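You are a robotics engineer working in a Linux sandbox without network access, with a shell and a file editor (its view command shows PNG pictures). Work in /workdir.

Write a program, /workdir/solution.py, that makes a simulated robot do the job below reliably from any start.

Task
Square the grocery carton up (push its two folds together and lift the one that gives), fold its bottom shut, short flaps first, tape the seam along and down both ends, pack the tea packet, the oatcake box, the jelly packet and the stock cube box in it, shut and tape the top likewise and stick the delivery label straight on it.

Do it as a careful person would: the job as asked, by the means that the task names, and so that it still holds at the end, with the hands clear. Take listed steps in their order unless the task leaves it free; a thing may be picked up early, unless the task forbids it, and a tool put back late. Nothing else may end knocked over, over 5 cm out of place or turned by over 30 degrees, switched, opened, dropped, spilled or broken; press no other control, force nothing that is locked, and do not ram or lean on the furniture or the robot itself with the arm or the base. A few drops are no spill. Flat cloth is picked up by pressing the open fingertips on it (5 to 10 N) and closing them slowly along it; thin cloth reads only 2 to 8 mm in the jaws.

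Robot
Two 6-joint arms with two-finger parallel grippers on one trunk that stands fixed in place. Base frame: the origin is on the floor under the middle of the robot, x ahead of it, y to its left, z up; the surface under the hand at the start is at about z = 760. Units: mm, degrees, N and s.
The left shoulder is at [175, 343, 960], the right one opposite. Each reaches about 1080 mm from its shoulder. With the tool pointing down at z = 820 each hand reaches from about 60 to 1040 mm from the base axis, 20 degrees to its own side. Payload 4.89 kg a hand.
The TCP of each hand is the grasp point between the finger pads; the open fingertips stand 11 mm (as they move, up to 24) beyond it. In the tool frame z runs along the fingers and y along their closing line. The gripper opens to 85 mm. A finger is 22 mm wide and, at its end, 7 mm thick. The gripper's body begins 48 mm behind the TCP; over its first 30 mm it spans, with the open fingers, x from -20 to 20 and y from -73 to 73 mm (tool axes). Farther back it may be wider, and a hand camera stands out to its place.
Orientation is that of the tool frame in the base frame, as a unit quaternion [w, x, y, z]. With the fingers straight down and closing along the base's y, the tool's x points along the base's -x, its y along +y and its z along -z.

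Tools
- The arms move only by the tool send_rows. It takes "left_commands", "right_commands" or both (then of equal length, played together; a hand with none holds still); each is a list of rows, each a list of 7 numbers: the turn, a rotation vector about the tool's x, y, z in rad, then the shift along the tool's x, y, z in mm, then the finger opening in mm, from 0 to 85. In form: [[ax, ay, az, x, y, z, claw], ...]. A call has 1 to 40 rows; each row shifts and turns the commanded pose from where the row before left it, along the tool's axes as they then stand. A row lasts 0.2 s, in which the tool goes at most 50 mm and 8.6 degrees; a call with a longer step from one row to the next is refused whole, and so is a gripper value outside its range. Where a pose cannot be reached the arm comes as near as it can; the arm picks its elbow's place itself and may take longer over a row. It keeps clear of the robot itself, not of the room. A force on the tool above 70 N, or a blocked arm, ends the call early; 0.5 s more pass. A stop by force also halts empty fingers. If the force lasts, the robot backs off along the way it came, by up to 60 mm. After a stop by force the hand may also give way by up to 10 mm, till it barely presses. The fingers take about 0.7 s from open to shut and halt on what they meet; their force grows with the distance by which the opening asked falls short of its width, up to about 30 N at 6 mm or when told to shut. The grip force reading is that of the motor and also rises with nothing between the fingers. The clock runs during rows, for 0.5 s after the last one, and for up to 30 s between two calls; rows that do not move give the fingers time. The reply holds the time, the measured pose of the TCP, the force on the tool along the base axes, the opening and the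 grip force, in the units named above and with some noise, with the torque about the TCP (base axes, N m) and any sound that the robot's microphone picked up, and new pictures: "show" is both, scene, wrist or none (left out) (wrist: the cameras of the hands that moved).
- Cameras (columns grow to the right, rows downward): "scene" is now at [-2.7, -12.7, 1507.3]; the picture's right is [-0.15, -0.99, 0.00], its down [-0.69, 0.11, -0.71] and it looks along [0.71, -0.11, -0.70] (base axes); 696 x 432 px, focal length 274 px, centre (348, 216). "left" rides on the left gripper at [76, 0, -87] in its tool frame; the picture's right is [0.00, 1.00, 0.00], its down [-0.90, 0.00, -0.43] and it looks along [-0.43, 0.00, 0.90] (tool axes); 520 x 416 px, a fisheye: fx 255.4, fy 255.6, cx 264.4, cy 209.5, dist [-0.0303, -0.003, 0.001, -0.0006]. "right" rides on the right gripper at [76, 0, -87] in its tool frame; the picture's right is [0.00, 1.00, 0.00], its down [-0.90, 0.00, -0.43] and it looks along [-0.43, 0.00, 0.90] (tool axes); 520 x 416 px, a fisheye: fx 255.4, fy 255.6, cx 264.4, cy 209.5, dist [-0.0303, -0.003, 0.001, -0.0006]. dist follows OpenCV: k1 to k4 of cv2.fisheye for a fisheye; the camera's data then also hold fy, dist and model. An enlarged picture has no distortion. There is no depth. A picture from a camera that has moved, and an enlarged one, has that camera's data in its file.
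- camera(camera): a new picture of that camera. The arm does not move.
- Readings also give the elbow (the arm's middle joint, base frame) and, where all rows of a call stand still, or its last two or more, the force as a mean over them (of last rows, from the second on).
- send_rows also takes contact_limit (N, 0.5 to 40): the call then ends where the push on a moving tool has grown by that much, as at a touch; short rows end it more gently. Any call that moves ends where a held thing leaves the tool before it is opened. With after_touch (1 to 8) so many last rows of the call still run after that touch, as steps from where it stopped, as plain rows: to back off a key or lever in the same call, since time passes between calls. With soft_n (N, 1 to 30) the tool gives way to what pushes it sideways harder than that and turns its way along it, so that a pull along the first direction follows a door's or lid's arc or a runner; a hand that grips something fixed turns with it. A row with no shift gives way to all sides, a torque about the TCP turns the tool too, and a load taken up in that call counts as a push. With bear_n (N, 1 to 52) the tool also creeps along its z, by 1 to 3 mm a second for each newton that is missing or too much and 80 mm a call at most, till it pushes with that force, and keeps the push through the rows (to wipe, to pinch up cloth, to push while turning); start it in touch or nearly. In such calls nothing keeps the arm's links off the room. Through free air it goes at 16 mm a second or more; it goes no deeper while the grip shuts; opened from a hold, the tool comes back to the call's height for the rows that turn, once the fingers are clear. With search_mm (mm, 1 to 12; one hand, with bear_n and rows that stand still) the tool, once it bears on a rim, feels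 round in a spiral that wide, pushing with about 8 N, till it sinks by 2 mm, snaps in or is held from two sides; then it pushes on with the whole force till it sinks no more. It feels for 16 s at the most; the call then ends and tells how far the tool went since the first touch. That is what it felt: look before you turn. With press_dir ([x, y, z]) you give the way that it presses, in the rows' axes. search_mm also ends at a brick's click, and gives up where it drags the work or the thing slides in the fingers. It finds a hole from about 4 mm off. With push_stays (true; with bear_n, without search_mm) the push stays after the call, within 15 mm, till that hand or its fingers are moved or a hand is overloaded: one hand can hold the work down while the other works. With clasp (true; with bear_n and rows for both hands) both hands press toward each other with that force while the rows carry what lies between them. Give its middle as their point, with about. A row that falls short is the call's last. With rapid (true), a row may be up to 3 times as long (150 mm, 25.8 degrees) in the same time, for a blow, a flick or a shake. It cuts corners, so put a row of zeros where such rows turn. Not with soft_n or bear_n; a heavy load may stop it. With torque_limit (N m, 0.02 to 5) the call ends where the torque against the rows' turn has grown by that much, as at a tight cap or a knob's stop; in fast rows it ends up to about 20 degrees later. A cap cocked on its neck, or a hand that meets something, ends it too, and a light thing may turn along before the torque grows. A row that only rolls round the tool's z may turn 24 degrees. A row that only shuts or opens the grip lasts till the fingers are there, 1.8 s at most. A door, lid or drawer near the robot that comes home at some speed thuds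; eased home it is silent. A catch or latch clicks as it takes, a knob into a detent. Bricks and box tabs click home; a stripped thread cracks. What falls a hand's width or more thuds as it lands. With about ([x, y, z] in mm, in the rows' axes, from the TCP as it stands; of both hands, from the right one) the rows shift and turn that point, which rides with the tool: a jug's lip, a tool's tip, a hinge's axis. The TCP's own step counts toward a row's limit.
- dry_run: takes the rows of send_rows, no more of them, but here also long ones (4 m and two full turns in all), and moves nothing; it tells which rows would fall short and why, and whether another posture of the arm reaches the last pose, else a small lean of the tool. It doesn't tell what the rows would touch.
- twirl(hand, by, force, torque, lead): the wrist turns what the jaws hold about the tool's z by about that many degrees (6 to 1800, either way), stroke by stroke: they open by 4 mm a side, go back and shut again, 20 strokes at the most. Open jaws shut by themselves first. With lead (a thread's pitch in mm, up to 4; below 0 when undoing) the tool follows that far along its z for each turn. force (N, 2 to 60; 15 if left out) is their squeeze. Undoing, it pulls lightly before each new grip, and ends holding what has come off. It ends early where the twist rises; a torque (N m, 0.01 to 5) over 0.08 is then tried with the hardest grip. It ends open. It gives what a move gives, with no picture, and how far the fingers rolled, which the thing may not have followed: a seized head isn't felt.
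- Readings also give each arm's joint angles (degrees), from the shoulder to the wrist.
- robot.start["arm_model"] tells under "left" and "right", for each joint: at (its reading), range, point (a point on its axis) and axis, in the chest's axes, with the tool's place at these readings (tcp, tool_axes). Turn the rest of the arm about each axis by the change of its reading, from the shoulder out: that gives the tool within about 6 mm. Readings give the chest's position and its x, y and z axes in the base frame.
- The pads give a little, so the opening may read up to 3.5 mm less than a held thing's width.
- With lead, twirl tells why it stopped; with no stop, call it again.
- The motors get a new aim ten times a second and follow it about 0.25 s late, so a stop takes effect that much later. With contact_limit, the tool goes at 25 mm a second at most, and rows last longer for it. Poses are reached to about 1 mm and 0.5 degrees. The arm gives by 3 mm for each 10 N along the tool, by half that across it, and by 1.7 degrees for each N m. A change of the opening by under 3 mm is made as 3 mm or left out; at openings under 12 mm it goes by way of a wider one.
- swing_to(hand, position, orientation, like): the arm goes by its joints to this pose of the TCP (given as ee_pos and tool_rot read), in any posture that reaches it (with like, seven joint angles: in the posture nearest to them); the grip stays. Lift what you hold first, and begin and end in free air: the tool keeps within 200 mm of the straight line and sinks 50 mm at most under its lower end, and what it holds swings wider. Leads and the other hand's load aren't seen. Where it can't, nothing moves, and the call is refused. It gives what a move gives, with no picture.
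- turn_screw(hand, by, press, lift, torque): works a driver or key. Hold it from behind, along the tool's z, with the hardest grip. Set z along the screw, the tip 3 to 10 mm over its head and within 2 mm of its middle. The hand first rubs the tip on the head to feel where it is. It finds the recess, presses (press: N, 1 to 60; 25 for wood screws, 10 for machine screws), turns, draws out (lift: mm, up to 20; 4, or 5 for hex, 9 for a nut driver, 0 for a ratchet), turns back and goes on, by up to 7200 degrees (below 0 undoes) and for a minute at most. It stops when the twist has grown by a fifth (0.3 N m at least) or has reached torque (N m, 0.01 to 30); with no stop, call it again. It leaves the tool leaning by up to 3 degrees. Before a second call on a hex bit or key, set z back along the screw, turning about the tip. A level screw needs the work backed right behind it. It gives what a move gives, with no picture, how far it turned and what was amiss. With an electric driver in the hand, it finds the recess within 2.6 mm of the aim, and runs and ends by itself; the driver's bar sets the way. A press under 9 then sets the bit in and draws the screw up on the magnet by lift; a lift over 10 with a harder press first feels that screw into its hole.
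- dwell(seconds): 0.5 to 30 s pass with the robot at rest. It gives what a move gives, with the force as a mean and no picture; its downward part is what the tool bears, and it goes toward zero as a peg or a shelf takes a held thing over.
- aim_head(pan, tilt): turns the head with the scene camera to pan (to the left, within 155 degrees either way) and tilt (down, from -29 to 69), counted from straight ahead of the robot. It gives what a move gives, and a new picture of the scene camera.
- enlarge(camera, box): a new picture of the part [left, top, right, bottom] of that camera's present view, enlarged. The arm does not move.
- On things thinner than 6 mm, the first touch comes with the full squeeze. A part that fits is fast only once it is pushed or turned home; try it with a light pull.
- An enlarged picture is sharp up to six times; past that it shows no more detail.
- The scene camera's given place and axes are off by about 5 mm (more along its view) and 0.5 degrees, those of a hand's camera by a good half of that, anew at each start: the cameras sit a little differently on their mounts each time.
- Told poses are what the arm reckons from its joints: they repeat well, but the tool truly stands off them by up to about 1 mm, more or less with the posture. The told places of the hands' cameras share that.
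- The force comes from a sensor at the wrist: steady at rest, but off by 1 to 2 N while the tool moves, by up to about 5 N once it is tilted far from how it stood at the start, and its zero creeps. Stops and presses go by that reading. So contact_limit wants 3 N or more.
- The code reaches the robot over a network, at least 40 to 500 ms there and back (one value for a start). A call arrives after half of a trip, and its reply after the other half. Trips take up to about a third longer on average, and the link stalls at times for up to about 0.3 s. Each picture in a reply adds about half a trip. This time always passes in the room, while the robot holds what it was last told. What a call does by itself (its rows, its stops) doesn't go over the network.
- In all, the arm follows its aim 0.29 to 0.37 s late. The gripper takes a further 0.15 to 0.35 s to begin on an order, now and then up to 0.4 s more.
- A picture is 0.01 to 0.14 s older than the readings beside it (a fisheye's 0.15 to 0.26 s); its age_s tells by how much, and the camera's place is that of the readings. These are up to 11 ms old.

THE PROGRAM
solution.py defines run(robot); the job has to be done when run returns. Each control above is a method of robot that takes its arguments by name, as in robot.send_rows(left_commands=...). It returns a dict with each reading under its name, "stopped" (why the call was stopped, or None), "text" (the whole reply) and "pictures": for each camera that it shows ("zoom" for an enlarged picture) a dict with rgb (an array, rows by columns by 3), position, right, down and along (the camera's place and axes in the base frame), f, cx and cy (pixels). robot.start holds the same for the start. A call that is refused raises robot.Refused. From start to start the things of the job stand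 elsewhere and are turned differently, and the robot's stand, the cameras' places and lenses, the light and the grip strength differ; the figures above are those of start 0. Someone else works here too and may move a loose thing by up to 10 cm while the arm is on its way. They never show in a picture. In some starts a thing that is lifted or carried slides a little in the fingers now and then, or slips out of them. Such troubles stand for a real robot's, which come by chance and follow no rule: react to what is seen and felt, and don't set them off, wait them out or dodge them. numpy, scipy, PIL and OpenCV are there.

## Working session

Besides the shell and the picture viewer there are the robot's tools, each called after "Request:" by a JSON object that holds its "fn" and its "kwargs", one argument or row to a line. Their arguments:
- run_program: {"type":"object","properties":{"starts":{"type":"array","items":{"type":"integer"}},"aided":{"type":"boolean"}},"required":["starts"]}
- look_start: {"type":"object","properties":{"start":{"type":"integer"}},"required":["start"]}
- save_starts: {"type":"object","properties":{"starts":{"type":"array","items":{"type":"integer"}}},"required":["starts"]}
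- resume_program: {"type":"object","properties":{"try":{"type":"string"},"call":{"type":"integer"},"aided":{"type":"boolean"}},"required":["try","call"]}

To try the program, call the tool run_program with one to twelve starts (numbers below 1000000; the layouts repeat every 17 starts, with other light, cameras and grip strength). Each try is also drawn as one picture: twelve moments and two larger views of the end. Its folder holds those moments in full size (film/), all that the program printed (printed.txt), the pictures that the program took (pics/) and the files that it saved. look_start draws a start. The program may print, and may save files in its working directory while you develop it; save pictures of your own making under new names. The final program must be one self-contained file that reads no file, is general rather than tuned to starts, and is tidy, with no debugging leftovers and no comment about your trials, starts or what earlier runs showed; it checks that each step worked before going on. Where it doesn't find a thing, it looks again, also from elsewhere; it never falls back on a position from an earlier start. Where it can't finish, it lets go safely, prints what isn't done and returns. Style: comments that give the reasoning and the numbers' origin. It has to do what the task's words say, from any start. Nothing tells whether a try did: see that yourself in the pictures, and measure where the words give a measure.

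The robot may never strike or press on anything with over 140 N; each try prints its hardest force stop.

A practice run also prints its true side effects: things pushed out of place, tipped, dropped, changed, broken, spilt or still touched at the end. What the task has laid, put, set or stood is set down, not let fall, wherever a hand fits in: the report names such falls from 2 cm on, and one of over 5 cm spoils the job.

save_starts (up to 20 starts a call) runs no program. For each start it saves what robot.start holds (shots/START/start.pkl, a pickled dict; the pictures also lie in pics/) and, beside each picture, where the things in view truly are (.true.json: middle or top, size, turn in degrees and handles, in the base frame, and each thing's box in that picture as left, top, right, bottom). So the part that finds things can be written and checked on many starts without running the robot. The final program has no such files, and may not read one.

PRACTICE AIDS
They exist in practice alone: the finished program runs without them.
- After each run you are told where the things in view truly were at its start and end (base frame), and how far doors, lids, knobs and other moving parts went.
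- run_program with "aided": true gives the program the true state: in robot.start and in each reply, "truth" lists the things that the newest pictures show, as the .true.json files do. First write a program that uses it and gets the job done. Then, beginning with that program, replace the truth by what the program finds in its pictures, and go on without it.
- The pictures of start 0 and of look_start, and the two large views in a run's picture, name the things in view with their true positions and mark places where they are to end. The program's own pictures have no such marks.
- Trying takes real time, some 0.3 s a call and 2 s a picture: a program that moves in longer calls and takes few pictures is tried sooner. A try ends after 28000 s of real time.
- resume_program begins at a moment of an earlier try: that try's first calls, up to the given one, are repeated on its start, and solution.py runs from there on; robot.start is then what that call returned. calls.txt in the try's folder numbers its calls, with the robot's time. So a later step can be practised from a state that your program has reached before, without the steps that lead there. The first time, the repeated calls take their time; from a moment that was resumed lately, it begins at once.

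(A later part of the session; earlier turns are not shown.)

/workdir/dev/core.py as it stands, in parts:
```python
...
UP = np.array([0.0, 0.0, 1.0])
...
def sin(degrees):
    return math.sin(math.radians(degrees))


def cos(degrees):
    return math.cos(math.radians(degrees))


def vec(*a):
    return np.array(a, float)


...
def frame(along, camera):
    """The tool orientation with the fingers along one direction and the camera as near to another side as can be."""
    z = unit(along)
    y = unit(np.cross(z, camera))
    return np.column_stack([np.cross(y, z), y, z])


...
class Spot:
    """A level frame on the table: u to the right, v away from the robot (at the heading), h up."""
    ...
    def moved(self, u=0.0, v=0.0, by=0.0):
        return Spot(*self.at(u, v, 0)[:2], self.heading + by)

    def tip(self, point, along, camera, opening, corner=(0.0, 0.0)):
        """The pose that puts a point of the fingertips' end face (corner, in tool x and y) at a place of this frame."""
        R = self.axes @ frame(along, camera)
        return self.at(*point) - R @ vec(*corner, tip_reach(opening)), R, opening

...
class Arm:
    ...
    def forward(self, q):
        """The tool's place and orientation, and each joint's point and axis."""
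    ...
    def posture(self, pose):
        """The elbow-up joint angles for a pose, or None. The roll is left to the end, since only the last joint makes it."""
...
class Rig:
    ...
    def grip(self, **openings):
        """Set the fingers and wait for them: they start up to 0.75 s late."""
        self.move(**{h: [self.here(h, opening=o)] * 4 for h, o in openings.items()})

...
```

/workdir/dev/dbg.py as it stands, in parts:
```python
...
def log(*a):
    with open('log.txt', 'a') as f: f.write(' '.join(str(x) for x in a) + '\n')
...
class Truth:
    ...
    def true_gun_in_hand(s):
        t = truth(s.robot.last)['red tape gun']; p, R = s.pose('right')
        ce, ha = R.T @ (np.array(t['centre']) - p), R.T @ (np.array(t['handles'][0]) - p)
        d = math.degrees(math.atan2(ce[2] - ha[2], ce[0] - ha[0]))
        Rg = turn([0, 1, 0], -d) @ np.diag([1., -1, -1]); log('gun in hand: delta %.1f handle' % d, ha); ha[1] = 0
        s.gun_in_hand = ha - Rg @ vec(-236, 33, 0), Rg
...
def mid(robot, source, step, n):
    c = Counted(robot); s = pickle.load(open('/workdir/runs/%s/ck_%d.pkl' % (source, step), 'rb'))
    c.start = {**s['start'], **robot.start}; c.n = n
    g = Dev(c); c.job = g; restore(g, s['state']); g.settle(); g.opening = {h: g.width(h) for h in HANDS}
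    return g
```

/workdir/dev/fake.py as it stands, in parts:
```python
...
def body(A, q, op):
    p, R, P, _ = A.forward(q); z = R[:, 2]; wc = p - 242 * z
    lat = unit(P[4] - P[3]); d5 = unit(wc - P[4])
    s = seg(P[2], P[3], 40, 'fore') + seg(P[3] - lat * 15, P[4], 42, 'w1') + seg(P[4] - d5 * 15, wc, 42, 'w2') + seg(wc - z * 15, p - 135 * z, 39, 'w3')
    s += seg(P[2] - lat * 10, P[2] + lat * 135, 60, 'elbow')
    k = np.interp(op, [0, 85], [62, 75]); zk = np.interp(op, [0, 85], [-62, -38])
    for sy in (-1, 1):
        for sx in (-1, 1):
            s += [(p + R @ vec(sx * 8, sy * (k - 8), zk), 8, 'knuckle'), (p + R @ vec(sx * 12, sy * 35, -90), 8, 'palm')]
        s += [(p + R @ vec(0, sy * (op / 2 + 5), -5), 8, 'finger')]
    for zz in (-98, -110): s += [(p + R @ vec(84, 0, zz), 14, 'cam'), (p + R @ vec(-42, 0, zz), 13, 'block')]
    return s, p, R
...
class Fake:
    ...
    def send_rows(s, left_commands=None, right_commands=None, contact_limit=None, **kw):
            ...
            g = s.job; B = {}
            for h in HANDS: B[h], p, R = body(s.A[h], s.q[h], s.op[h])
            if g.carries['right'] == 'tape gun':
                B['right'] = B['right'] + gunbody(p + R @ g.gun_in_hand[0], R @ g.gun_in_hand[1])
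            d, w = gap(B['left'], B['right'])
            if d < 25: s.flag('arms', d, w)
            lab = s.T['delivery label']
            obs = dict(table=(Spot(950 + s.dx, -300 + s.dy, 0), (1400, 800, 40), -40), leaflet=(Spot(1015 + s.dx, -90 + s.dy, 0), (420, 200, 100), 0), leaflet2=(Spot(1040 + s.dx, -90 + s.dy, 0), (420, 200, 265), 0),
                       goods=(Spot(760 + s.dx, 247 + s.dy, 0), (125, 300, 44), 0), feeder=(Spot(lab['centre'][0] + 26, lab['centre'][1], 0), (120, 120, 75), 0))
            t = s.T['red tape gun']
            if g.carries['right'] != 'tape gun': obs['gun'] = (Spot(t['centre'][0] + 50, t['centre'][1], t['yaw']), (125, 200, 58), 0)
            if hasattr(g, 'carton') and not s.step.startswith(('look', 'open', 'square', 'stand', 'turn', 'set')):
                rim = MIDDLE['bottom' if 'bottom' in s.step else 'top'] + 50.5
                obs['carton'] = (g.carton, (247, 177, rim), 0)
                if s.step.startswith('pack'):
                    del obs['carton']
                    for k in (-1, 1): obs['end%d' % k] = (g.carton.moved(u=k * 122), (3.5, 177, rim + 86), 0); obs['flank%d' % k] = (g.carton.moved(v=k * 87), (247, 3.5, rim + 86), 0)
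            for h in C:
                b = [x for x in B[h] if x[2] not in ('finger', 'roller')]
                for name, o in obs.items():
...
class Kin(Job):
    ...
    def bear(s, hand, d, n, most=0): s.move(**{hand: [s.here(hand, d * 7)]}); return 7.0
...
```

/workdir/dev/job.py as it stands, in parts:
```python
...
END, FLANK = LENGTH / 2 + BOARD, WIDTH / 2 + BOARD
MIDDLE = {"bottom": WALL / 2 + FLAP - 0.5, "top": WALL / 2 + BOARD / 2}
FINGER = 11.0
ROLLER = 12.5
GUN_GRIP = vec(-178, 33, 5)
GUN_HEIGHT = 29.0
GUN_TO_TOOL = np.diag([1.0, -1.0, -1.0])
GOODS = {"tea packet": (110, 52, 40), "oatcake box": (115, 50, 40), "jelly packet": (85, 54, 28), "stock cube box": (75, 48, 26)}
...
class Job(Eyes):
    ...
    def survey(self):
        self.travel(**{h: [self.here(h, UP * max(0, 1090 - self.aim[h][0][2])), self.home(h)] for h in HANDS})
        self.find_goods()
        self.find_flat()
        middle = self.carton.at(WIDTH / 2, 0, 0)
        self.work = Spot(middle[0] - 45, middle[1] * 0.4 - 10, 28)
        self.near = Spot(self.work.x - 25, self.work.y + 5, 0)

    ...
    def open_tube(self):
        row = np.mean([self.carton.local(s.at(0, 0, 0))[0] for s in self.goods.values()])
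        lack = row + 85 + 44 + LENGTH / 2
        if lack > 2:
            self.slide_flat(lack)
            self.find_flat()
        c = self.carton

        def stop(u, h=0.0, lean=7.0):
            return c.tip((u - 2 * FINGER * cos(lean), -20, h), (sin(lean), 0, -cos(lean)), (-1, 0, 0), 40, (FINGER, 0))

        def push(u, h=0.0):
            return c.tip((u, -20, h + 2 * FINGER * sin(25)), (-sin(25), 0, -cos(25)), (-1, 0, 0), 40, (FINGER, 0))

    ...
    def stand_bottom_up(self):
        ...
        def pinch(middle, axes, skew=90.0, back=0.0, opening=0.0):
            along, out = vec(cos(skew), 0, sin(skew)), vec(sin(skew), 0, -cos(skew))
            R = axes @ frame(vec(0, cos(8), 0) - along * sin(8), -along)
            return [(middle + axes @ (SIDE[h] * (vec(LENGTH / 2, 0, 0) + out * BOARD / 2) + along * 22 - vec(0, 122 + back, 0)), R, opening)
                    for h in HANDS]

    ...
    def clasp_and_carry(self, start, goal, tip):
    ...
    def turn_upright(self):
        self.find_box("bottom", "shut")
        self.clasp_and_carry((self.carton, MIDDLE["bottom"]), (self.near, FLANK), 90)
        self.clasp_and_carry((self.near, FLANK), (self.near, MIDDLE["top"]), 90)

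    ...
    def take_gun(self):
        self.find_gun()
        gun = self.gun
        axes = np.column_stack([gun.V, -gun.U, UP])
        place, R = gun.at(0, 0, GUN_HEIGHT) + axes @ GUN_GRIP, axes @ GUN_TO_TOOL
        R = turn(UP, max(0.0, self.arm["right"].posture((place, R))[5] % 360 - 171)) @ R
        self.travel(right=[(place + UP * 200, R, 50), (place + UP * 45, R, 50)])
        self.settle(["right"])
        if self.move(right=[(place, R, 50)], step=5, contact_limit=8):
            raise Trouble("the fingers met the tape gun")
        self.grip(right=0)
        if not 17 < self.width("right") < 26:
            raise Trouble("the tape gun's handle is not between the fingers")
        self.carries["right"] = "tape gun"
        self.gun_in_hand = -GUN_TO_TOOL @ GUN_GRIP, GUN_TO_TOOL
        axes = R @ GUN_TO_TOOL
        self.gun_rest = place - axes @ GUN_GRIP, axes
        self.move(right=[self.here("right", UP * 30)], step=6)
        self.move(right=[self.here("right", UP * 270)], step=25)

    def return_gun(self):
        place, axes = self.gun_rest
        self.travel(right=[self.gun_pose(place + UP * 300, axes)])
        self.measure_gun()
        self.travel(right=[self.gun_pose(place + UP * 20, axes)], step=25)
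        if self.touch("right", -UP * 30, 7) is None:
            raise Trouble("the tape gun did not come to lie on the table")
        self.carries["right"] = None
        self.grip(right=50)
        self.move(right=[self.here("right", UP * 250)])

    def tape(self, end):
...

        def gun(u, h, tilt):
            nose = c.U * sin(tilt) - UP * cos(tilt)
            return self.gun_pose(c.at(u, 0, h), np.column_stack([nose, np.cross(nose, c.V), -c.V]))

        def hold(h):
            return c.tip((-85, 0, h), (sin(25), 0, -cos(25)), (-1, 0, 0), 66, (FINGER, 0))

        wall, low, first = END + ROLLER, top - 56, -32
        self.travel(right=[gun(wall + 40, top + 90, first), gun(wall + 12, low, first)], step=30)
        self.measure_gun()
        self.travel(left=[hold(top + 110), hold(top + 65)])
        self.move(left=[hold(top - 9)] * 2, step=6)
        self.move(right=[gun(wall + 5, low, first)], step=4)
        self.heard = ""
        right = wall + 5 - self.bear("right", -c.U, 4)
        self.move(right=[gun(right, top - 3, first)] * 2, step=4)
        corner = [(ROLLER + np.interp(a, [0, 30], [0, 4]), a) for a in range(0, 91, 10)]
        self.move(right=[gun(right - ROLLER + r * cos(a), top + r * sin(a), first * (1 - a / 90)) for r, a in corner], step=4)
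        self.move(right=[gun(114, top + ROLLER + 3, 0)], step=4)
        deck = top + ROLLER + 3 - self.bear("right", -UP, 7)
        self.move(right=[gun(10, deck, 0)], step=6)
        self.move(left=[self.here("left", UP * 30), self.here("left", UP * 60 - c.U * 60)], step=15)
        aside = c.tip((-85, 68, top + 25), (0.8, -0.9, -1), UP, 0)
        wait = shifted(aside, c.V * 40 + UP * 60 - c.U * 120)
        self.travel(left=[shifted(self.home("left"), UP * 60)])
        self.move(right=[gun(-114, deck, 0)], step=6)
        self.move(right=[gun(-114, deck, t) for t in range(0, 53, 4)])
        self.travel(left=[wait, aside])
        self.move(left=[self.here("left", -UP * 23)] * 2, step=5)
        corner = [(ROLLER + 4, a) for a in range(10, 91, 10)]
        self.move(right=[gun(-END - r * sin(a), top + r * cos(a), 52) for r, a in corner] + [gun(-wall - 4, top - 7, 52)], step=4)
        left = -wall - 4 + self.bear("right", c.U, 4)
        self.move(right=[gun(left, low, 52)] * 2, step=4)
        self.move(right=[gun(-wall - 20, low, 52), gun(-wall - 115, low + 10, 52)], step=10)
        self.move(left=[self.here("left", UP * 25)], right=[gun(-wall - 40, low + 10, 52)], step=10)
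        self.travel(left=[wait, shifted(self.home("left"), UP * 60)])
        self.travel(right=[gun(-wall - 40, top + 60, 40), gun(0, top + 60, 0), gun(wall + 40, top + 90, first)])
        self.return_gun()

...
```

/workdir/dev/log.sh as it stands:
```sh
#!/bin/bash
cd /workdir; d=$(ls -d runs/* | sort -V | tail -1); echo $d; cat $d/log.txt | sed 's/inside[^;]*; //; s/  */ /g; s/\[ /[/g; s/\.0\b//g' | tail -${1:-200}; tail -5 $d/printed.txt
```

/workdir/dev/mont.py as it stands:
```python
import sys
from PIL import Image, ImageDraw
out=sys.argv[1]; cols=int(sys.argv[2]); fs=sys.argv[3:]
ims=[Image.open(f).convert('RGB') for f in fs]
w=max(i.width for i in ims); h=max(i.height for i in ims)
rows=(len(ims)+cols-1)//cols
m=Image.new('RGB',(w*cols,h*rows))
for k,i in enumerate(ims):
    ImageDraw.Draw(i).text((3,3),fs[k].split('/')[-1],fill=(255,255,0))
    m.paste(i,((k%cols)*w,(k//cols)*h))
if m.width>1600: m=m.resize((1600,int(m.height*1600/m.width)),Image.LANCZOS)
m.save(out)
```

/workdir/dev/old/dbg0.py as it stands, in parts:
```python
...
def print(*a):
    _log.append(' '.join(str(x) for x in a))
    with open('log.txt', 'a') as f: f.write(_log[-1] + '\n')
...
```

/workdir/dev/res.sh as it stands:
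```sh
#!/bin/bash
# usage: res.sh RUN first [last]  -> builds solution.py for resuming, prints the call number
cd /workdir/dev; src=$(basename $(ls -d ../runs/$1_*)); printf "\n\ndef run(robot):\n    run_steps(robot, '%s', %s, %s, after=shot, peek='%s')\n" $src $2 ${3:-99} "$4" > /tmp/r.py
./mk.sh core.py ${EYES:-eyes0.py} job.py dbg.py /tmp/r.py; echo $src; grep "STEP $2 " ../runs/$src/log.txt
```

```bash
cd /workdir/dev; cat > /tmp/t.py <<'E'
exec(open('/workdir/dev/fake.py').read().split("if __name__")[0])
r=Fake(0); A=r.A['right']
c=Spot(699,-38,30); slant=78; out=vec(1,0,0)
R = c.axes @ frame(vec(0, sin(slant), -cos(slant)) * cos(30) - out * sin(30), out)
for p in ([768,-184,941],[770,-177,898]):
    q=A.posture((vec(*p),R)); print(q); pp,RR,P,ax=A.forward(q); print(P, ax, pp-242*RR[:,2])
print(r.T['label feeder'], r.T['red tape gun'])
E
python3 /tmp/t.py; cd /workdir; grep -n "" runs/036_start0/calls.txt | tail -3 | cut -c1-300
```

```text
[ -10.3   50.    99.   209.8   21.7 -111.3]
[[  59.8 -419.9  960.1]
 [  84.5 -284.2  960.1]
 [ 381.4 -471.4 1233.2]
 [ 580.2 -507.6  897.3]
 [ 603.  -382.6  897.3]
 [ 699.3 -305.8  966.6]] [[ 0.   0.   1. ]
 [ 0.2  1.   0. ]
 [ 0.2  1.  -0. ]
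 [-0.2 -1.  -0. ]
 [-0.5  0.1 -0.9]
 [ 0.5  0.9 -0.2]] [ 651.  -391.3  984.5]
[  -9.6   55.4   97.   214.1   22.3 -110.4]
[[  59.8 -419.9  960.1]
 [  82.8 -283.9  960.1]
 [ 406.1 -471.4 1201.1]
 [ 585.  -501.7  853.6]
 [ 606.2 -376.4  853.6]
 [ 701.3 -298.8  923.6]] [[ 0.   0.   1. ]
 [ 0.2  1.   0. ]
 [ 0.2  1.  -0. ]
 [-0.2 -1.  -0. ]
 [-0.5  0.1 -0.9]
 [ 0.5  0.9 -0.2]] [ 653.  -384.3  941.5]
{'name': 'label feeder', 'centre': [700.0, -559.0, 797.0], 'size': [120.0, 118.0, 75.0], 'yaw': -94.0, 'tilt': 0, 'foot_top_z': [760.0, 835.0]} {'name': 'red tape gun', 'centre': [758.0, -397.0, 789.0], 'size': [307.0, 125.0, 58.0], 'yaw': -1.0, 'tilt': 0, 'foot_top_z': [760.0, 818.0], 'handles': [[664.0, -414.0, 789.0]], 'box': [-8, 270, 17, 321]}
158:158 435.2 s camera
159:159 442.2 s send_rows
160:160 442.3 s enlarge
```

```bash
cd /workdir/dev; python3 - <<'E'
s=open('fake.py').read()
s=s.replace("(125, 200, 58), 0)\n","(115, 200, 58), 0); obs['handle'] = (Spot(*t['handles'][0][:2], t['yaw']), (24, 130, 46), 0)\n")
s=s.replace("(Spot(lab['centre'][0] + 26, lab['centre'][1], 0), (120, 120, 75), 0)","(Spot(lab['centre'][0] + 14, lab['centre'][1], 0), (124, 146, 76), 0)")
open('fake.py','w').write(s)
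s=open('job.py').read()
s=s.replace('''        self.clasp_and_carry((self.carton, MIDDLE["bottom"]), (self.near, FLANK), 90)
''','''        self.clasp_and_carry((self.carton, MIDDLE["bottom"]), (self.near, MIDDLE["bottom"]), 0)
        self.clasp_and_carry((self.near, MIDDLE["bottom"]), (self.near, FLANK), 90)
''')
s=s.replace('self.bear("right", -c.U, 4)','self.bear("right", -c.U, 5.5)').replace('self.bear("right", c.U, 4)','self.bear("right", c.U, 6.5, 16)').replace('self.bear("right", -UP, 7)','self.bear("right", -UP, 8)')
s=s.replace('''for r, a in corner] + [gun(-wall - 4, top - 7, 52)], step=4)''','''for r, a in corner] + [gun(-wall - 4, top - 6, 70)], step=4)''')
s=s.replace('gun(-END - r * sin(a), top + r * cos(a), 52)','gun(-END - r * sin(a), top + r * cos(a), 52 + a / 5)')
s=s.replace('low, 52)','low, 70)').replace('low + 10, 52)','low + 10, 70)')
open('job.py','w').write(s)
E
(python3 fake.py 0 1 2 3 4 5 6 7 8 > /tmp/a.txt &  python3 fake.py 9 10 11 12 13 14 15 16 > /tmp/b.txt; wait); cat /tmp/a.txt /tmp/b.txt | grep -v calls
```

```text
touch:264<open_tube:398                    right gun               1 knuckle [0, 1, 2, 3, 5, 6, 7, 8]
touch:264<open_tube:401                    right gun               1 knuckle [0, 1, 2, 3, 5, 6, 7, 8]
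open_tube:415<<module>:108                 left goods             10 cam [0, 1, 3, 5, 6, 8]
open_tube:420<<module>:108                 left goods             10 cam [0, 1, 2, 3, 4, 5, 6, 8]
take_gun:632<tape:659                      right feeder            4 knuckle [0, 4, 6]
take_gun:641<tape:659                      right table             8 roll [0, 1, 2, 3, 4, 5, 6, 7, 8]
touch:264<return_gun:649                   right table            -4 roll [0, 1, 2, 3, 4, 5, 6, 7, 8]
grip:259<return_gun:652                    right feeder            3 knuckle [0, 4, 6]
grip:259<return_gun:652                    right gun              10 knuckle [0, 1, 2, 3, 4, 5, 6, 7, 8]
tape:669<<module>:108                      right feeder          -11 w1 [0]
tape:673<<module>:108                      right feeder           -9 w1 [0]
bear:99<tape:675                           right feeder           -4 w1 [0]
tape:676<<module>:108                      right feeder           -3 w1 [0]
tape:697<<module>:108                      arms                   22 knuckle-handle [1, 3, 5, 6]
open_tube:413<<module>:108                 right gun               1 knuckle [2, 7]
stand_bottom_up:493<<module>:108           right limit             2 14.7,57.2,132.0,270.9,106.4,10.4 [4]
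stand_bottom_up:495<<module>:108           right limit             3 14.4,57.0,131.4,270.2,106.2,10.4 [4]
open_tube:415<<module>:108                 right gun               5 knuckle [7]
pack:711<<module>:108                      left elbow             25  [7, 8]
touch:264<pack:712                         left elbow             25  [7, 8]
pack:716<<module>:108                      left elbow             27  [7, 8]
fold_flaps:582<<module>:108                right elbow            10  [8]
fold_flaps:588<<module>:108                right elbow            19  [8]
fold_flaps:590<<module>:108                right elbow            21  [8]
touch:264<open_tube:398                    right gun               1 knuckle [9, 10, 11, 12, 13, 14, 15, 16]
touch:264<open_tube:401                    right gun               1 knuckle [9, 10, 11, 12, 13, 14, 15, 16]
open_tube:413<<module>:108                 right gun               3 knuckle [9, 13]
open_tube:415<<module>:108                 right gun               6 knuckle [9, 13]
fold_flaps:582<<module>:108                right elbow            26  [9]
take_gun:632<tape:659                      right feeder           -0 knuckle [9, 11, 14, 15, 16]
take_gun:641<tape:659                      right table             8 roll [9, 10, 11, 12, 13, 14, 15, 16]
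touch:264<return_gun:649                   right table            -4 roll [9, 10, 11, 12, 13, 14, 15, 16]
grip:259<return_gun:652                    right feeder           -3 knuckle [9, 10, 11, 14, 15, 16]
grip:259<return_gun:652                    right gun              10 knuckle [9, 10, 11, 12, 13, 14, 15, 16]
pack:711<<module>:108                      left elbow             13  [9]
touch:264<pack:712                         left elbow             14  [9]
grip:259<pack:714                          left elbow             18  [9]
pack:716<<module>:108                      left elbow             17  [9]
open_tube:415<<module>:108                 left goods             10 cam [10, 11, 12, 14, 15, 16]
open_tube:420<<module>:108                 left goods             10 cam [10, 11, 12, 14, 15, 16]
tape:697<<module>:108                      arms                   22 knuckle-handle [10, 14, 15, 16]
stand_bottom_up:493<<module>:108           right limit             0 14.8,57.4,133.4,272.6,105.5,10.3 [11, 12]
stand_bottom_up:495<<module>:108           right limit             1 14.5,57.3,132.8,271.9,105.2,10.3 [11, 12]
touch:264<return_gun:649                   right feeder           11 knuckle [11]
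tape:669<<module>:108                      right feeder          -17 w1 [11]
tape:673<<module>:108                      right feeder          -14 w1 [11]
bear:99<tape:675                           right feeder          -11 w1 [11]
tape:676<<module>:108                      right feeder          -10 w1 [11]
```

```bash
cd /workdir/dev; python3 - <<'E'
s=open('fake.py').read()
s=s.replace('''    k = np.interp(op, [0, 85], [62, 75]); zk = np.interp(op, [0, 85], [-62, -38])
''','''    th = 46 * (1 - op / 85); ey, ez = 30.6 + 31.5 * cos(th) + 3.8 * sin(th), -86 + 31.5 * sin(th) - 3.8 * cos(th)
    dy, dz = ey + 6.1 * cos(th) - 47.1 * sin(th), ez + 6.1 * sin(th) + 47.1 * cos(th)
''').replace('''s += [(p + R @ vec(sx * 8, sy * (k - 8), zk), 8, 'knuckle'), ''','''s += [(p + R @ vec(sx * 8, sy * ey, ez), 8, 'knuckle'), (p + R @ vec(sx * 8, sy * dy, dz), 8, 'knuckle'), (p + R @ vec(sx * 8, sy * (dy + ey) / 2, (dz + ez) / 2), 8, 'knuckle'), ''')
s=s.replace('''obs['gun'] = (Spot(t['centre'][0] + 50, t['centre'][1], t['yaw']), (115, 200, 58), 0);''','''G = Spot(*t['handles'][0][:2], t['yaw']).moved(u=33, v=236); obs['gun'] = (G.moved(u=-63, v=-106), (100, 70, 58), 0); obs['gun2'] = (G.moved(u=-63, v=-106), (70, 100, 58), 0);''')
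open('fake.py','w').write(s)
s=open('job.py').read()
s=s.replace('GUN_GRIP = vec(-178, 33, 5)','GUN_GRIP = vec(-188, 33, 7)')
s=s.replace('GUN_TO_TOOL = np.diag([1.0, -1.0, -1.0])','GUN_TO_TOOL = frame((sin(20), 0, -cos(20)), (1, 0, 0))')
s=s.replace('''        self.gun_in_hand = -GUN_TO_TOOL @ GUN_GRIP, GUN_TO_TOOL
        axes = R @ GUN_TO_TOOL
''','''        self.gun_in_hand = -GUN_TO_TOOL.T @ GUN_GRIP, GUN_TO_TOOL.T
        axes = R @ GUN_TO_TOOL.T
''')
s=s.replace('(place + UP * 200, R, 50), (place + UP * 45, R, 50)','(place + UP * 200, R, 44), (place + UP * 45, R, 44)').replace('[(place, R, 50)]','[(place, R, 44)]').replace('self.grip(right=50)','self.grip(right=44)')
s=s.replace('vec(0, cos(8), 0) - along * sin(8)','vec(0, cos(11), 0) - along * sin(11)')
s=s.replace('Spot(middle[0] - 45, ','Spot(min(middle[0] - 45, 748), ')
s=s.replace('top - 56, -32','top - 56, -40')
open('job.py','w').write(s)
s=open('dbg.py').read()
s=s.replace("log('gun in hand: delta %.1f handle' % d, ha)","log('gun in hand: delta %.1f handle' % d, ha)")
open('dbg.py','w').write(s)
E
(python3 fake.py 0 1 2 3 4 5 6 7 8 > /tmp/a.txt &  python3 fake.py 9 10 11 12 13 14 15 16 > /tmp/b.txt; wait); cat /tmp/a.txt /tmp/b.txt | grep -v "calls\|roll"
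```

```text
open_tube:396<<module>:109                 right gun2              6 knuckle [0, 1, 3, 5, 6, 8]
touch:264<open_tube:398                    right gun2              1 knuckle [0, 1, 3, 5, 6, 8]
touch:264<open_tube:398                    right gun              -8 knuckle [0, 1, 3, 5, 6, 8]
touch:264<open_tube:401                    right gun              -8 knuckle [0, 1, 3, 5, 6, 8]
touch:264<open_tube:401                    right gun2              3 knuckle [0, 1, 3, 5, 6, 8]
open_tube:415<<module>:109                 left goods             10 cam [0, 1, 3, 5, 6, 8]
open_tube:420<<module>:109                 left goods             10 cam [0, 1, 2, 3, 4, 5, 6, 8]
grip:259<take_gun:634                      right handle           11 knuckle [0, 1, 2, 3, 4, 5, 6, 7, 8]
grip:259<pack:714                          left goods              8 knuckle [0, 1, 2, 3, 4, 5, 6, 7, 8]
open_tube:396<<module>:109                 right gun               2 knuckle [1, 3, 6, 8]
tape:697<<module>:109                      arms                   23 knuckle-handle [1, 3, 5, 6]
grip:259<return_gun:652                    right feeder           12 knuckle [6]
pack:711<<module>:109                      left elbow             25  [7, 8]
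touch:264<pack:712                         left elbow             25  [7, 8]
pack:716<<module>:109                      left elbow             27  [7, 8]
fold_flaps:582<<module>:109                right elbow            25  [8]
fold_flaps:582<<module>:109                right elbow            26  [9]
grip:259<take_gun:634                      right handle           11 knuckle [9, 10, 11, 12, 13, 14, 15, 16]
grip:259<pack:714                          left goods              8 knuckle [9, 10, 11, 12, 13, 14, 15, 16]
pack:711<<module>:109                      left elbow             13  [9]
touch:264<pack:712                         left elbow             14  [9]
grip:259<pack:714                          left elbow             18  [9]
pack:716<<module>:109                      left elbow             17  [9]
open_tube:415<<module>:109                 left goods             10 cam [10, 11, 12, 14, 15, 16]
open_tube:420<<module>:109                 left goods             10 cam [10, 11, 12, 14, 15, 16]
tape:697<<module>:109                      arms                   21 knuckle-handle [10, 14, 15, 16]
open_tube:396<<module>:109                 right gun               2 knuckle [11, 12, 14, 15, 16]
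open_tube:396<<module>:109                 right gun2              5 knuckle [11, 12, 14, 15, 16]
touch:264<open_tube:398                    right gun              -8 knuckle [11, 12, 14, 15, 16]
touch:264<open_tube:398                    right gun2              0 knuckle [11, 12, 14, 15, 16]
touch:264<open_tube:401                    right gun              -8 knuckle [11, 12, 14, 15, 16]
touch:264<open_tube:401                    right gun2              2 knuckle [11, 12, 14, 15, 16]
take_gun:632<tape:659                      right feeder            7 knuckle [11, 14, 15, 16]
touch:264<return_gun:649                   right feeder           10 knuckle [11, 14, 15, 16]
grip:259<return_gun:652                    right feeder            5 knuckle [11, 14, 15, 16]
```

```bash
cd /workdir/dev; python3 - <<'E'
s=open('job.py').read()
s=s.replace('cos(lean), -20, h), (sin(lean), 0, -cos(lean)), (-1, 0, 0), 40,','cos(lean), -27, h), (sin(lean), 0, -cos(lean)), (-1, 0, 0), 30,')
s=s.replace('c.tip((u, -20, h + 2 * FINGER * sin(25)), (-sin(25), 0, -cos(25)), (-1, 0, 0), 40,','c.tip((u, -27, h + 2 * FINGER * sin(25)), (-sin(25), 0, -cos(25)), (-1, 0, 0), 30,')
s=s.replace('lack = row + 85 + 44','lack = row + 85 + 42')
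open('job.py','w').write(s)
E
python3 fake.py 0 11 | grep open_tube
./res.sh 036 6 99 'xxx'
```

```text
touch:264<open_tube:398                    right gun2              3 knuckle [0, 11]
touch:264<open_tube:401                    right gun2              3 knuckle [0, 11]
open_tube:415<<module>:109                 left goods             11 cam [0, 11]
open_tube:420<<module>:109                 left goods             11 cam [0, 11]
open_tube:396<<module>:109                 right gun2              7 knuckle [11]
touch:264<open_tube:398                    right gun              10 knuckle [11]
touch:264<open_tube:401                    right gun              10 knuckle [11]
036_start0
==== STEP 6 tape the bottom from call 91 real 37476
```

Request:
{"fn": "resume_program", "kwargs": {
  "try": "036_start0",
  "call": 91,
  "aided": true
}}

```text
start 0: the program ran to its end; ended at 607 s after 128 calls; force stops 0; side effects: none; picture: runs/038_start0/film.png
truly, at the start (base frame, mm): tea packet middle [640.0, 247.0, 784.0], turned -88.0 degrees; grocery carton inside top [706.0, 19.0, 848.0], turned -96.0 degrees; oatcake box middle [719.0, 247.0, 784.0], turned -92.0 degrees; jelly packet middle [798.0, 246.0, 778.0], turned -89.0 degrees; stock cube box middle [877.0, 245.0, 777.0], turned -93.0 degrees; delivery label middle [674.0, -557.0, 835.0], turned -94.0 degrees; grocery carton right bottom flap middle [641.0, -180.0, 765.0], turned to -0.0 degrees (shut 90.0, open 0.0); grocery carton back bottom flap middle [640.0, -145.0, 772.0], turned to 0.0 degrees (shut 90.0, open 0.0); grocery carton back wall middle [734.0, -154.0, 772.0], turned to 178.0 degrees (shut 90.0, open 0.0); red tape gun middle [758.0, -397.0, 789.0], turned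 -1.0 degrees; grocery carton back top flap middle [827.0, -163.0, 772.0], turned to 0.0 degrees (shut 90.0, open 0.0); label feeder middle [700.0, -559.0, 797.0], turned -94.0 degrees; grocery carton front bottom flap middle [657.0, 24.0, 762.0], turned to 0.0 degrees (shut 90.0, open 0.0); grocery carton left bottom flap middle [664.0, 59.0, 769.0], turned to 0.0 degrees (shut 90.0, open 0.0); grocery carton left wall middle [754.0, 50.0, 769.0], turned to 2.0 degrees (shut 90.0, open 0.0)
truly, at the end (base frame, mm): grocery carton middle [759.0, -32.0, 812.0], turned -90.0 degrees; tea packet middle [672.0, 20.0, 787.0], turned -90.0 degrees; oatcake box middle [672.0, 19.0, 827.0], turned -90.0 degrees; jelly packet middle [798.0, 248.0, 778.0], turned -90.0 degrees; stock cube box middle [877.0, 246.0, 777.0], turned -94.0 degrees; delivery label middle [674.0, -557.0, 835.0], turned -94.0 degrees; grocery carton back top flap middle [586.0, -34.0, 906.0], turned to 1.1 degrees (shut 90.0, open 0.0); grocery carton left top flap middle [673.0, 89.0, 902.0], turned to 0.0 degrees (shut 90.0, open 0.0); grocery carton right top flap middle [671.0, -155.0, 902.0], turned to 0.0 degrees (shut 90.0, open 0.0); grocery carton front top flap middle [758.0, -32.0, 906.0], turned to 0.1 degrees (shut 90.0, open 0.0); grocery carton back wall middle [585.0, -34.0, 812.0], turned to 91.2 degrees (shut 90.0, open 0.0); grocery carton left wall middle [673.0, 89.0, 812.0], turned to 88.8 degrees (shut 90.0, open 0.0); grocery carton right wall middle [671.0, -155.0, 812.0], turned to 88.8 degrees (shut 90.0, open 0.0); grocery carton back bottom flap middle [628.0, -34.0, 762.0], turned to 90.1 degrees (shut 90.0, open 0.0); grocery carton right bottom flap middle [670.0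, -112.0, 765.0], turned to 89.8 degrees (shut 90.0, open 0.0); grocery carton left bottom flap middle [673.0, 46.0, 765.0], turned to 89.8 degrees (shut 90.0, open 0.0)
truly, parts that move: grocery carton right bottom flap turns from 90 (shut) to 0 (open) degrees: -0 at the start, -0.2 to 95.3 on the way, 89.8 at the end; grocery carton back bottom flap turns from 90 (shut) to 0 (open) degrees: 0 at the start, 0 to 90.3 on the way, 90.1 at the end; grocery carton back wall turns from 90 (shut) to 0 (open) degrees: 178 at the start, 90.2 to 178 on the way, 91.2 at the end; grocery carton back top flap turns from 90 (shut) to 0 (open) degrees: 0 at the start, 0 to 2 on the way, 1.1 at the end; grocery carton front bottom flap turns from 90 (shut) to 0 (open) degrees: 0 at the start, 0 to 90.3 on the way, 90.1 at the end; grocery carton left bottom flap turns from 90 (shut) to 0 (open) degrees: 0 at the start, -0.1 to 96.9 on the way, 89.8 at the end; grocery carton left wall turns from 90 (shut) to 0 (open) degrees: 2 at the start, 2 to 89.8 on the way, 88.8 at the end; grocery carton right wall turns from 90 (shut) to 0 (open) degrees: 89.1 at the start, 88.4 to 89.8 on the way, 88.8 at the end
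```

```bash
cd /workdir/dev; ./log.sh 300 | grep -v "rest:\|view:299" | sed 's/|l [0-9,]* e[^|]*|r/|r/' | cut -c1-170
```

```text
runs/038_start0
==== STEP 6 tape the bottom from call 91 real 38558
94 t0 view:300<find_box:321 camera bbf=44 bw=91 fbf=52 ftf=2 in [697, -39, 941] y-60 lbf=88 ltf=0 lw=89 rbf=88 rw=89
97 t0 view:300<find_gun:324 camera bbf=44 fbf=52 ftf=2 in [697, -39, 941] y-60 lw=89 rbf=88 rtf=0 rw=89
98 t283 take_gun:630<tape:659 |r 711,-416,841 F-0.7,-1,0.8 w44
99 t285 take_gun:632<tape:659 |r 712,-414,795 F-0.4,-1,1 w44
100 t287 grip:259<take_gun:634 |r 712,-414,795 F-0.1,-0.4,1.6 w22
101 t289 take_gun:641<tape:659 |r 712,-415,826 F-0.4,-0.8,-3.5 w22
102 t292 take_gun:642<tape:659 |r 712,-414,1096 F0,-0.7,-3 w22
103 t299 tape:669 |r 838,-296,1014 e0,1.5,-0.6 F-1.6,-1.4,-1.7 w22
104 t0 measure_gun:327<tape:670 camera bbf=44 bw=91 fbf=52 in [697, -39, 941] y-60 rbf=88 rtf=0 rw=89
gun in hand: delta 19.6 handle [-49.1 0.7 -10.1]
105 t303 tape:671 |l 656,33,1032 e0.5,0.4,-1.7 F0.9,-0.1,1.8 w66
106 t307 tape:672 |l 658,32,967 e2.4,0.2,7.7 F0.5,-1.2,20 w68
107 t308 tape:673 |r 834,-289,1014 F-1.4,-1.3,-2.2 w22
108 t310 bear:273<tape:675 |r 834,-289,1014 F-1.2,-1.4,-1.9 w22
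109 t311 bear:283<tape:675 |r 833,-287,1014 F-1.2,-1,-1.6 w22
110 t313 bear:283<tape:675 |r 831,-286,1014 F0,-3.9,-2.2 w22
111 t314 bear:283<tape:675 |r 831,-285,1014 F0.2,-4.9,-2.2 w22
112 t316 bear:283<tape:675 |r 831,-285,1014 e1.2,-1.5,0.3 F0.8,-5.7,-1.4 w22
113 t319 tape:676 |r 830,-284,1066 F0.6,-5.2,-2.2 w22 heard: rip, rip
114 t328 tape:678 |r 775,-190,1147 F-1.2,-1.7,-2.3 w22
115 t329 tape:678 |r 767,-175,1150 F-1.3,-1.5,-2.4 w22
116 t330 tape:679 |r 763,-169,1149 F-1.5,-1.9,-2.2 w22
117 t332 bear:273<tape:680 |r 763,-169,1149 F-1.5,-1.7,-2 w22
118 t333 bear:283<tape:680 |r 763,-169,1146 e-1.8,0.8,-0.8 F-1.4,-1.6,-0.7 w22
119 t335 bear:283<tape:680 |r 763,-170,1146 e-1.4,0.3,2 F-1.2,-2.5,6.5 w22 heard: rip
120 t339 tape:681 |r 711,-79,1146 e-1.9,0.5,2.3 F-0.8,-2.4,6.4 w22 heard: rip, rip, rip
121 t341 tape:682 |l 651,44,994 e25.4,-40.7,-25 F0.8,0,1.8 w66 stopped in row 4 (left hand): the held thing left the tool
122 t342 tape:682 |l 626,84,1019 F1.1,0,1.8 w66
123 t345 tape:685 |l 559,400,1161 F0.1,-0.2,0.4 w85
124 t350 tape:686 |r 650,26,1146 e-0.3,-1.2,1.8 F-0.9,-2.5,7.8 w22 heard: rip, rip, rip
125 t354 tape:687 |r 570,164,1098 F-1.9,-2.7,2.5 w22
126 t358 tape:688 |l 721,87,988 e1.7,0.5,-0.5 F0.3,1.9,2.7 w0
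127 t359 tape:689 |l 721,87,972 e2.2,1.2,6.1 F-1.5,1.2,17.4 w0
128 t366 tape:691 |r 538,220,1036 F-0.9,-1.9,-3.1 w22
129 t367 bear:273<tape:692 |r 538,219,1036 F-1.2,-2,-3 w22
130 t369 bear:283<tape:692 |r 540,217,1036 F-1.6,-1.8,-3.3 w22
131 t370 bear:283<tape:692 |r 542,214,1036 e-0.4,-1.9,-0.5 F-1.6,-1.8,-3.3 w22
132 t372 bear:283<tape:692 |r 542,212,1036 e-1.5,-0.7,-1.3 F-3,1.1,-3 w22
133 t373 bear:283<tape:692 |r 542,211,1036 e-2.2,-0.2,-1.1 F-3.1,2.6,-2.6 w22 heard: rip
134 t375 bear:283<tape:692 |r 544,210,1036 F-3.9,1.9,-3.5 w22
135 t376 bear:283<tape:692 |r 544,210,1036 e-1.6,-0.1,-1.1 F-3.9,1.9,-3.8 w22
136 t378 bear:283<tape:692 |r 543,210,1036 e-2.4,0.5,-0.8 F-4.3,3.3,-3.1 w22
137 t381 tape:693 |r 544,208,986 e-1.8,-1.1,-0.5 F-3.1,0.7,-2.7 w22
138 t384 tape:694 |r 482,315,996 e-1.5,-1.5,-1 F-1.2,-2,-3.2 w22 heard: snap
139 t386 tape:695 |r 520,250,996 F-1.6,-2,-3.6 w22
140 t390 tape:696 |l 561,401,1160 F0.1,-0.3,0 w85
141 t396 tape:697 |r 854,-320,1159 e2.1,1.1,-1.1 F-1.3,-1.3,-1.7 w22
142 t402 return_gun:646<tape:698 |r 714,-416,1097 F-0.4,-0.9,-3.1 w22
143 t0 measure_gun:327<return_gun:647 camera bbf=90 fbf=90 in [703, -38, 941] y-58 lbf=90 lw=89 rbf=90 rtf=0 rw=89
gun in hand: delta 20.1 handle [-48.3 -1. -10.9]
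144 t405 return_gun:648<tape:698 |r 713,-414,814 F-0.4,-1.2,-3.1 w22
145 t408 touch:264<return_gun:649 |r 714,-414,795 e0.7,1,10 F-0.6,-0.6,-1.5 w22 stopped in row 13 (right hand): TOUCH
146 t410 grip:259<return_gun:652 |r 714,-414,795 F-0.3,-1.1,0.8 w45
147 t412 return_gun:653<tape:698 |r 713,-414,1045 F-0.7,-0.5,0.5 w45
148 t0 shot:792 enlarge bbf=90 fbf=90 ftf=-0 in [703, -38, 941] y-58 lw=89 rbf=90 rtf=0 rw=89
150 t421 ends:837 |l 595,138,1016 e0,0.4,-1.6 F0.5,-0.1,1.6 w85
151 t0 ends:837 camera bbf=90 btf=2 bw=91 fbf=90 ftf=-0 in [703, -38, 941] y-58 lbf=90 ltf=0 lw=89 rbf=90
152 t423 ends:837 |l 594,137,1078 F0.5,0.1,1.4 w85
154 t430 ends:837 |r 799,-216,1018 F-0.3,0.1,0.9 w85
155 t0 ends:837 camera bbf=90 bw=91 fbf=90 in [703, -38, 941] y-58 lbf=90 rbf=90 rtf=0 rw=89
156 t432 ends:837 |r 798,-215,1078 F0.1,0,0.4 w85
==== STEP 7 turn it upright from call 157 real 38816
159 t0 view:300<find_box:321 camera bbf=90 bw=91 fbf=90 ftf=-0 in [703, -38, 941] y-58 lbf=90 ltf=0 lw=89 rbf=90 rw=89
160 t447 clasp_and_carry:527<turn_upright:544 |l 620,93,904 F1.2,-0.7,1.9 w70 |r 784,-172,903 F-0.3,0,1.3 w71
161 t450 clasp_and_carry:529<turn_upright:544 |r 777,-160,904 e5.3,-7.8,0.3 F0.7,-1,1.2 w71 stopped in row 11 (right hand): TOUCH
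162 t451 clasp_and_carry:533<turn_upright:544 |r 776,-159,904 e1.1,-1.6,0 F4.2,-3.8,2 w71
163 t452 carry:474<clasp_and_carry:534 |l 626,80,916 F-4.7,4.2,0.9 w71 |r 776,-159,916 e0.8,-1.6,-0.2 F4.9,-5,1.5 w71
164 t455 carry:475<clasp_and_carry:534 |l 669,108,914 F-0.5,4.8,1.2 w71 |r 669,-175,913 e0.2,-2.1,-0.6 F0.7,-5.5,1.7 w71
165 t457 carry:476<clasp_and_carry:534 |r 670,-174,902 e0.9,-1.7,6.4 F0.3,-3.7,1.7 w71 stopped in row 8 (right hand): TOUCH
166 t459 clasp_and_carry:536<turn_upright:544 |r 668,-188,903 F-0.6,-0.7,1.9 w71
167 t461 clasp_and_carry:537<turn_upright:544 |l 621,160,1050 F1.2,-0.7,2.3 w70 |r 621,-226,1051 F-0.7,-1,1.4 w71
168 t465 clasp_and_carry:527<turn_upright:545 |l 663,123,898 F0,-2.6,4 w70 |r 662,-189,898 F-1.2,-1.8,1.4 w71
169 t467 clasp_and_carry:529<turn_upright:545 |r 663,-174,898 e-0,-8,-0.1 F-1.3,-2.7,1.8 w71 stopped in row 10 (right hand): TOUCH
170 t469 clasp_and_carry:533<turn_upright:545 |r 663,-174,898 e0.3,-2.6,-0.1 F-2,-8.3,1.3 w71
171 t470 carry:474<clasp_and_carry:534 |r 663,-174,919 e-0.3,-2.4,-0.4 F-1,-7.9,1.3 w71
172 t475 carry:475<clasp_and_carry:534 |r 672,-174,867 e-0.6,-2.7,0 F0.2,-5.3,0.9 w71
173 t477 carry:476<clasp_and_carry:534 |r 673,-175,855 e-0.2,-2.9,6.4 F0.1,-2.5,0.7 w71 stopped in row 9 (right hand): TOUCH
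174 t479 clasp_and_carry:536<turn_upright:545 |r 672,-187,855 e-0.4,2.8,0.2 F-0.4,0.4,1.4 w71
175 t481 clasp_and_carry:537<turn_upright:545 |r 621,-225,1050 F-1.1,-0.9,1.6 w71
176 t485 clasp_and_carry:527<turn_upright:546 |l 663,123,850 F0.4,-2.3,3.9 w70 |r 664,-188,850 F-1,-1.9,2 w71
177 t488 clasp_and_carry:529<turn_upright:546 |r 664,-175,850 e0.5,-8.9,-0 F-2.2,-3.1,2 w71 stopped in row 10 (right hand): TOUCH
178 t489 clasp_and_carry:533<turn_upright:546 |r 663,-174,850 e0.1,-2.1,0.1 F-2.4,-7.4,1.5 w71
179 t490 carry:474<clasp_and_carry:534 |l 663,108,872 F0.4,3.4,4.9 w71 |r 663,-174,872 e0.3,-1.8,-0.7 F-1.6,-7.7,-1.1 w71
180 t495 carry:475<clasp_and_carry:534 |r 673,-174,830 e0.1,-1.8,0.2 F-1.7,-5.7,1 w71
181 t497 carry:476<clasp_and_carry:534 |r 673,-174,820 e0.5,-1.8,8 F-0.8,-2.7,0.5 w71 stopped in row 7 (left hand): TOUCH
182 t499 clasp_and_carry:536<turn_upright:546 |r 673,-187,821 e-0.2,2.4,0.3 F-0.5,0.2,1.2 w71
183 t501 clasp_and_carry:537<turn_upright:546 |l 620,160,1049 F1.2,-0.4,2.2 w70 |r 621,-225,1050 e-0.3,1.8,0.3 F-0.3,-0.8,1.1 w71
184 t0 shot:792 enlarge btf=1 bw=91 ftf=0 lbf=90 ltf=0 lw=89 rbf=90 rtf=0 rw=89
==== STEP 8 pack the tea packet from call 184 real 38892
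187 t0 view:300<find_box:321 camera bbf=90 btf=1 bw=91 ftf=0 in [672, -31, 768] y-90 ltf=0 lw=89 rbf=90 rtf=0 rw=89
190 t0 view:300<find_good:309 camera bbf=90 btf=1 bw=91 fbf=90 ftf=0 lbf=90 ltf=0 lw=89 rtf=0
191 t526 pack:711 |l 641,238,844 F-0.6,-0.2,0.4 w70
192 t528 touch:264<pack:712 |l 641,238,800 F0,-0.1,0.7 w70
193 t530 grip:259<pack:714 |l 641,238,800 F-0.5,-0.3,1.3 w51
194 t532 pack:716 |l 631,238,845 F0.1,0,-0.7 w51
195 t537 pack:720 |l 671,8,1007 e-0.9,-1,-1.5 F0,0,-1.1 w51
196 t546 touch:264<pack:722 |l 672,9,808 e-0.5,0.1,-2.5 F-0.1,-0.3,-0.4 w51
197 t547 touch:264<pack:722 |l 672,9,803 e-0.3,-0.2,2.8 F-0.3,0.2,0.9 w51 stopped in row 2 (left hand): TOUCH
198 t549 grip:259<pack:726 |l 672,9,803 F-0.1,0.1,0.6 w64
199 t551 pack:727 |l 671,8,1009 F-0.3,-0.3,0.2 w64
201 t0 shot:792 enlarge btf=1 ltf=0 lw=89 rtf=0 rw=89
==== STEP 9 pack the oatcake box from call 201 real 38945
203 t0 view:300<find_box:321 camera bbf=90 btf=1 bw=91 ftf=0 in [672, -31, 768] y-90 lbf=90 ltf=0 lw=89 rtf=0 rw=89
206 t0 view:300<find_good:309 camera bbf=90 btf=1 bw=91 fbf=90 ftf=0 lbf=90 ltf=0 lw=89 rtf=0
207 t576 pack:711 |l 719,237,846 F-0.2,0.1,0.4 w68
208 t578 touch:264<pack:712 |l 719,237,802 F-0.1,-0.2,0.9 w68
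209 t580 grip:259<pack:714 |l 719,237,802 F-0.6,0,0.4 w49
210 t582 pack:716 |l 709,239,846 F0.4,-0.1,-1.2 w49
211 t586 pack:720 |l 671,8,1010 F-0.3,-0.1,-1.1 w49
212 t594 touch:264<pack:722 |l 672,8,845 e-0.5,-0.9,4.2 F0.1,0,1.1 w49 stopped in row 34 (left hand): TOUCH
213 t596 grip:259<pack:726 |l 671,8,845 F0,0,0.7 w62
214 t598 pack:727 |l 672,9,1010 F-0.2,-0.6,0.7 w62
216 t0 shot:792 enlarge btf=1 ltf=0 lw=89 rtf=0 rw=89
==== STEP 10 pack the jelly packet from call 216 real 38991
218 t0 view:300<find_box:321 camera bbf=90 btf=1 bw=91 ftf=0 lbf=90 ltf=0 lw=89 rbf=90 rtf=0 rw=89
Traceback (most recent call last):
 File "solution.py", line 355, in <lambda>
 *[("pack the " + name, lambda name=name: self.pack(name)) for name in GOODS],
 ~~~~~~~~~^^^^^^
 File "solution.py", line 703, in pack
 self.find_box("top", "open")
 ~~~~~~~~~~~~~^^^^^^^^^^^^^^^
 File "solution.py", line 321, in find_box
 self.view(hand, c.at(0, 0, MIDDLE[end] + WALL / 2 + {"open": 86, "ajar": 30, "shut": 10}[state]), 190, c.heading); self.true_box()
 ~~~~~~~~~~~~~^^
 File "solution.py", line 803, in true_box
 i = truth(s.robot.last)['s.carton = Spot(*i['top'][:2], wrap(i['yaw'] + 90))
 ~~~~~~~~~~~~~~~~~~~^^^^^^^^^^
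KeyError: 'inside'

219 t0 shot:792 enlarge bbf=90 btf=1 bw=91 ftf=0 lbf=90 ltf=0 lw=89 rbf=90 rtf=0 rw=89
```

```bash
cd /workdir; ls runs/038_start0/pics | grep png | tr '\n' ' '; L=($(ls runs/038_start0/pics/*left.png)); R=($(ls runs/038_start0/pics/*right.png)); python3 dev/mont.py /tmp/m.png 3 ${L[1]} ${R[3]} ${R[1]} ${L[3]} ${L[4]} ${L[-1]}
```

```text
121_zoom.png 124_left.png 128_right.png 136_right.png 180_right.png 185_zoom.png 189_left.png 193_right.png 198_left.png 225_zoom.png 228_left.png 232_left.png 244_zoom.png 246_left.png 249_left.png 260_zoom.png 262_left.png 263_zoom.png 
```

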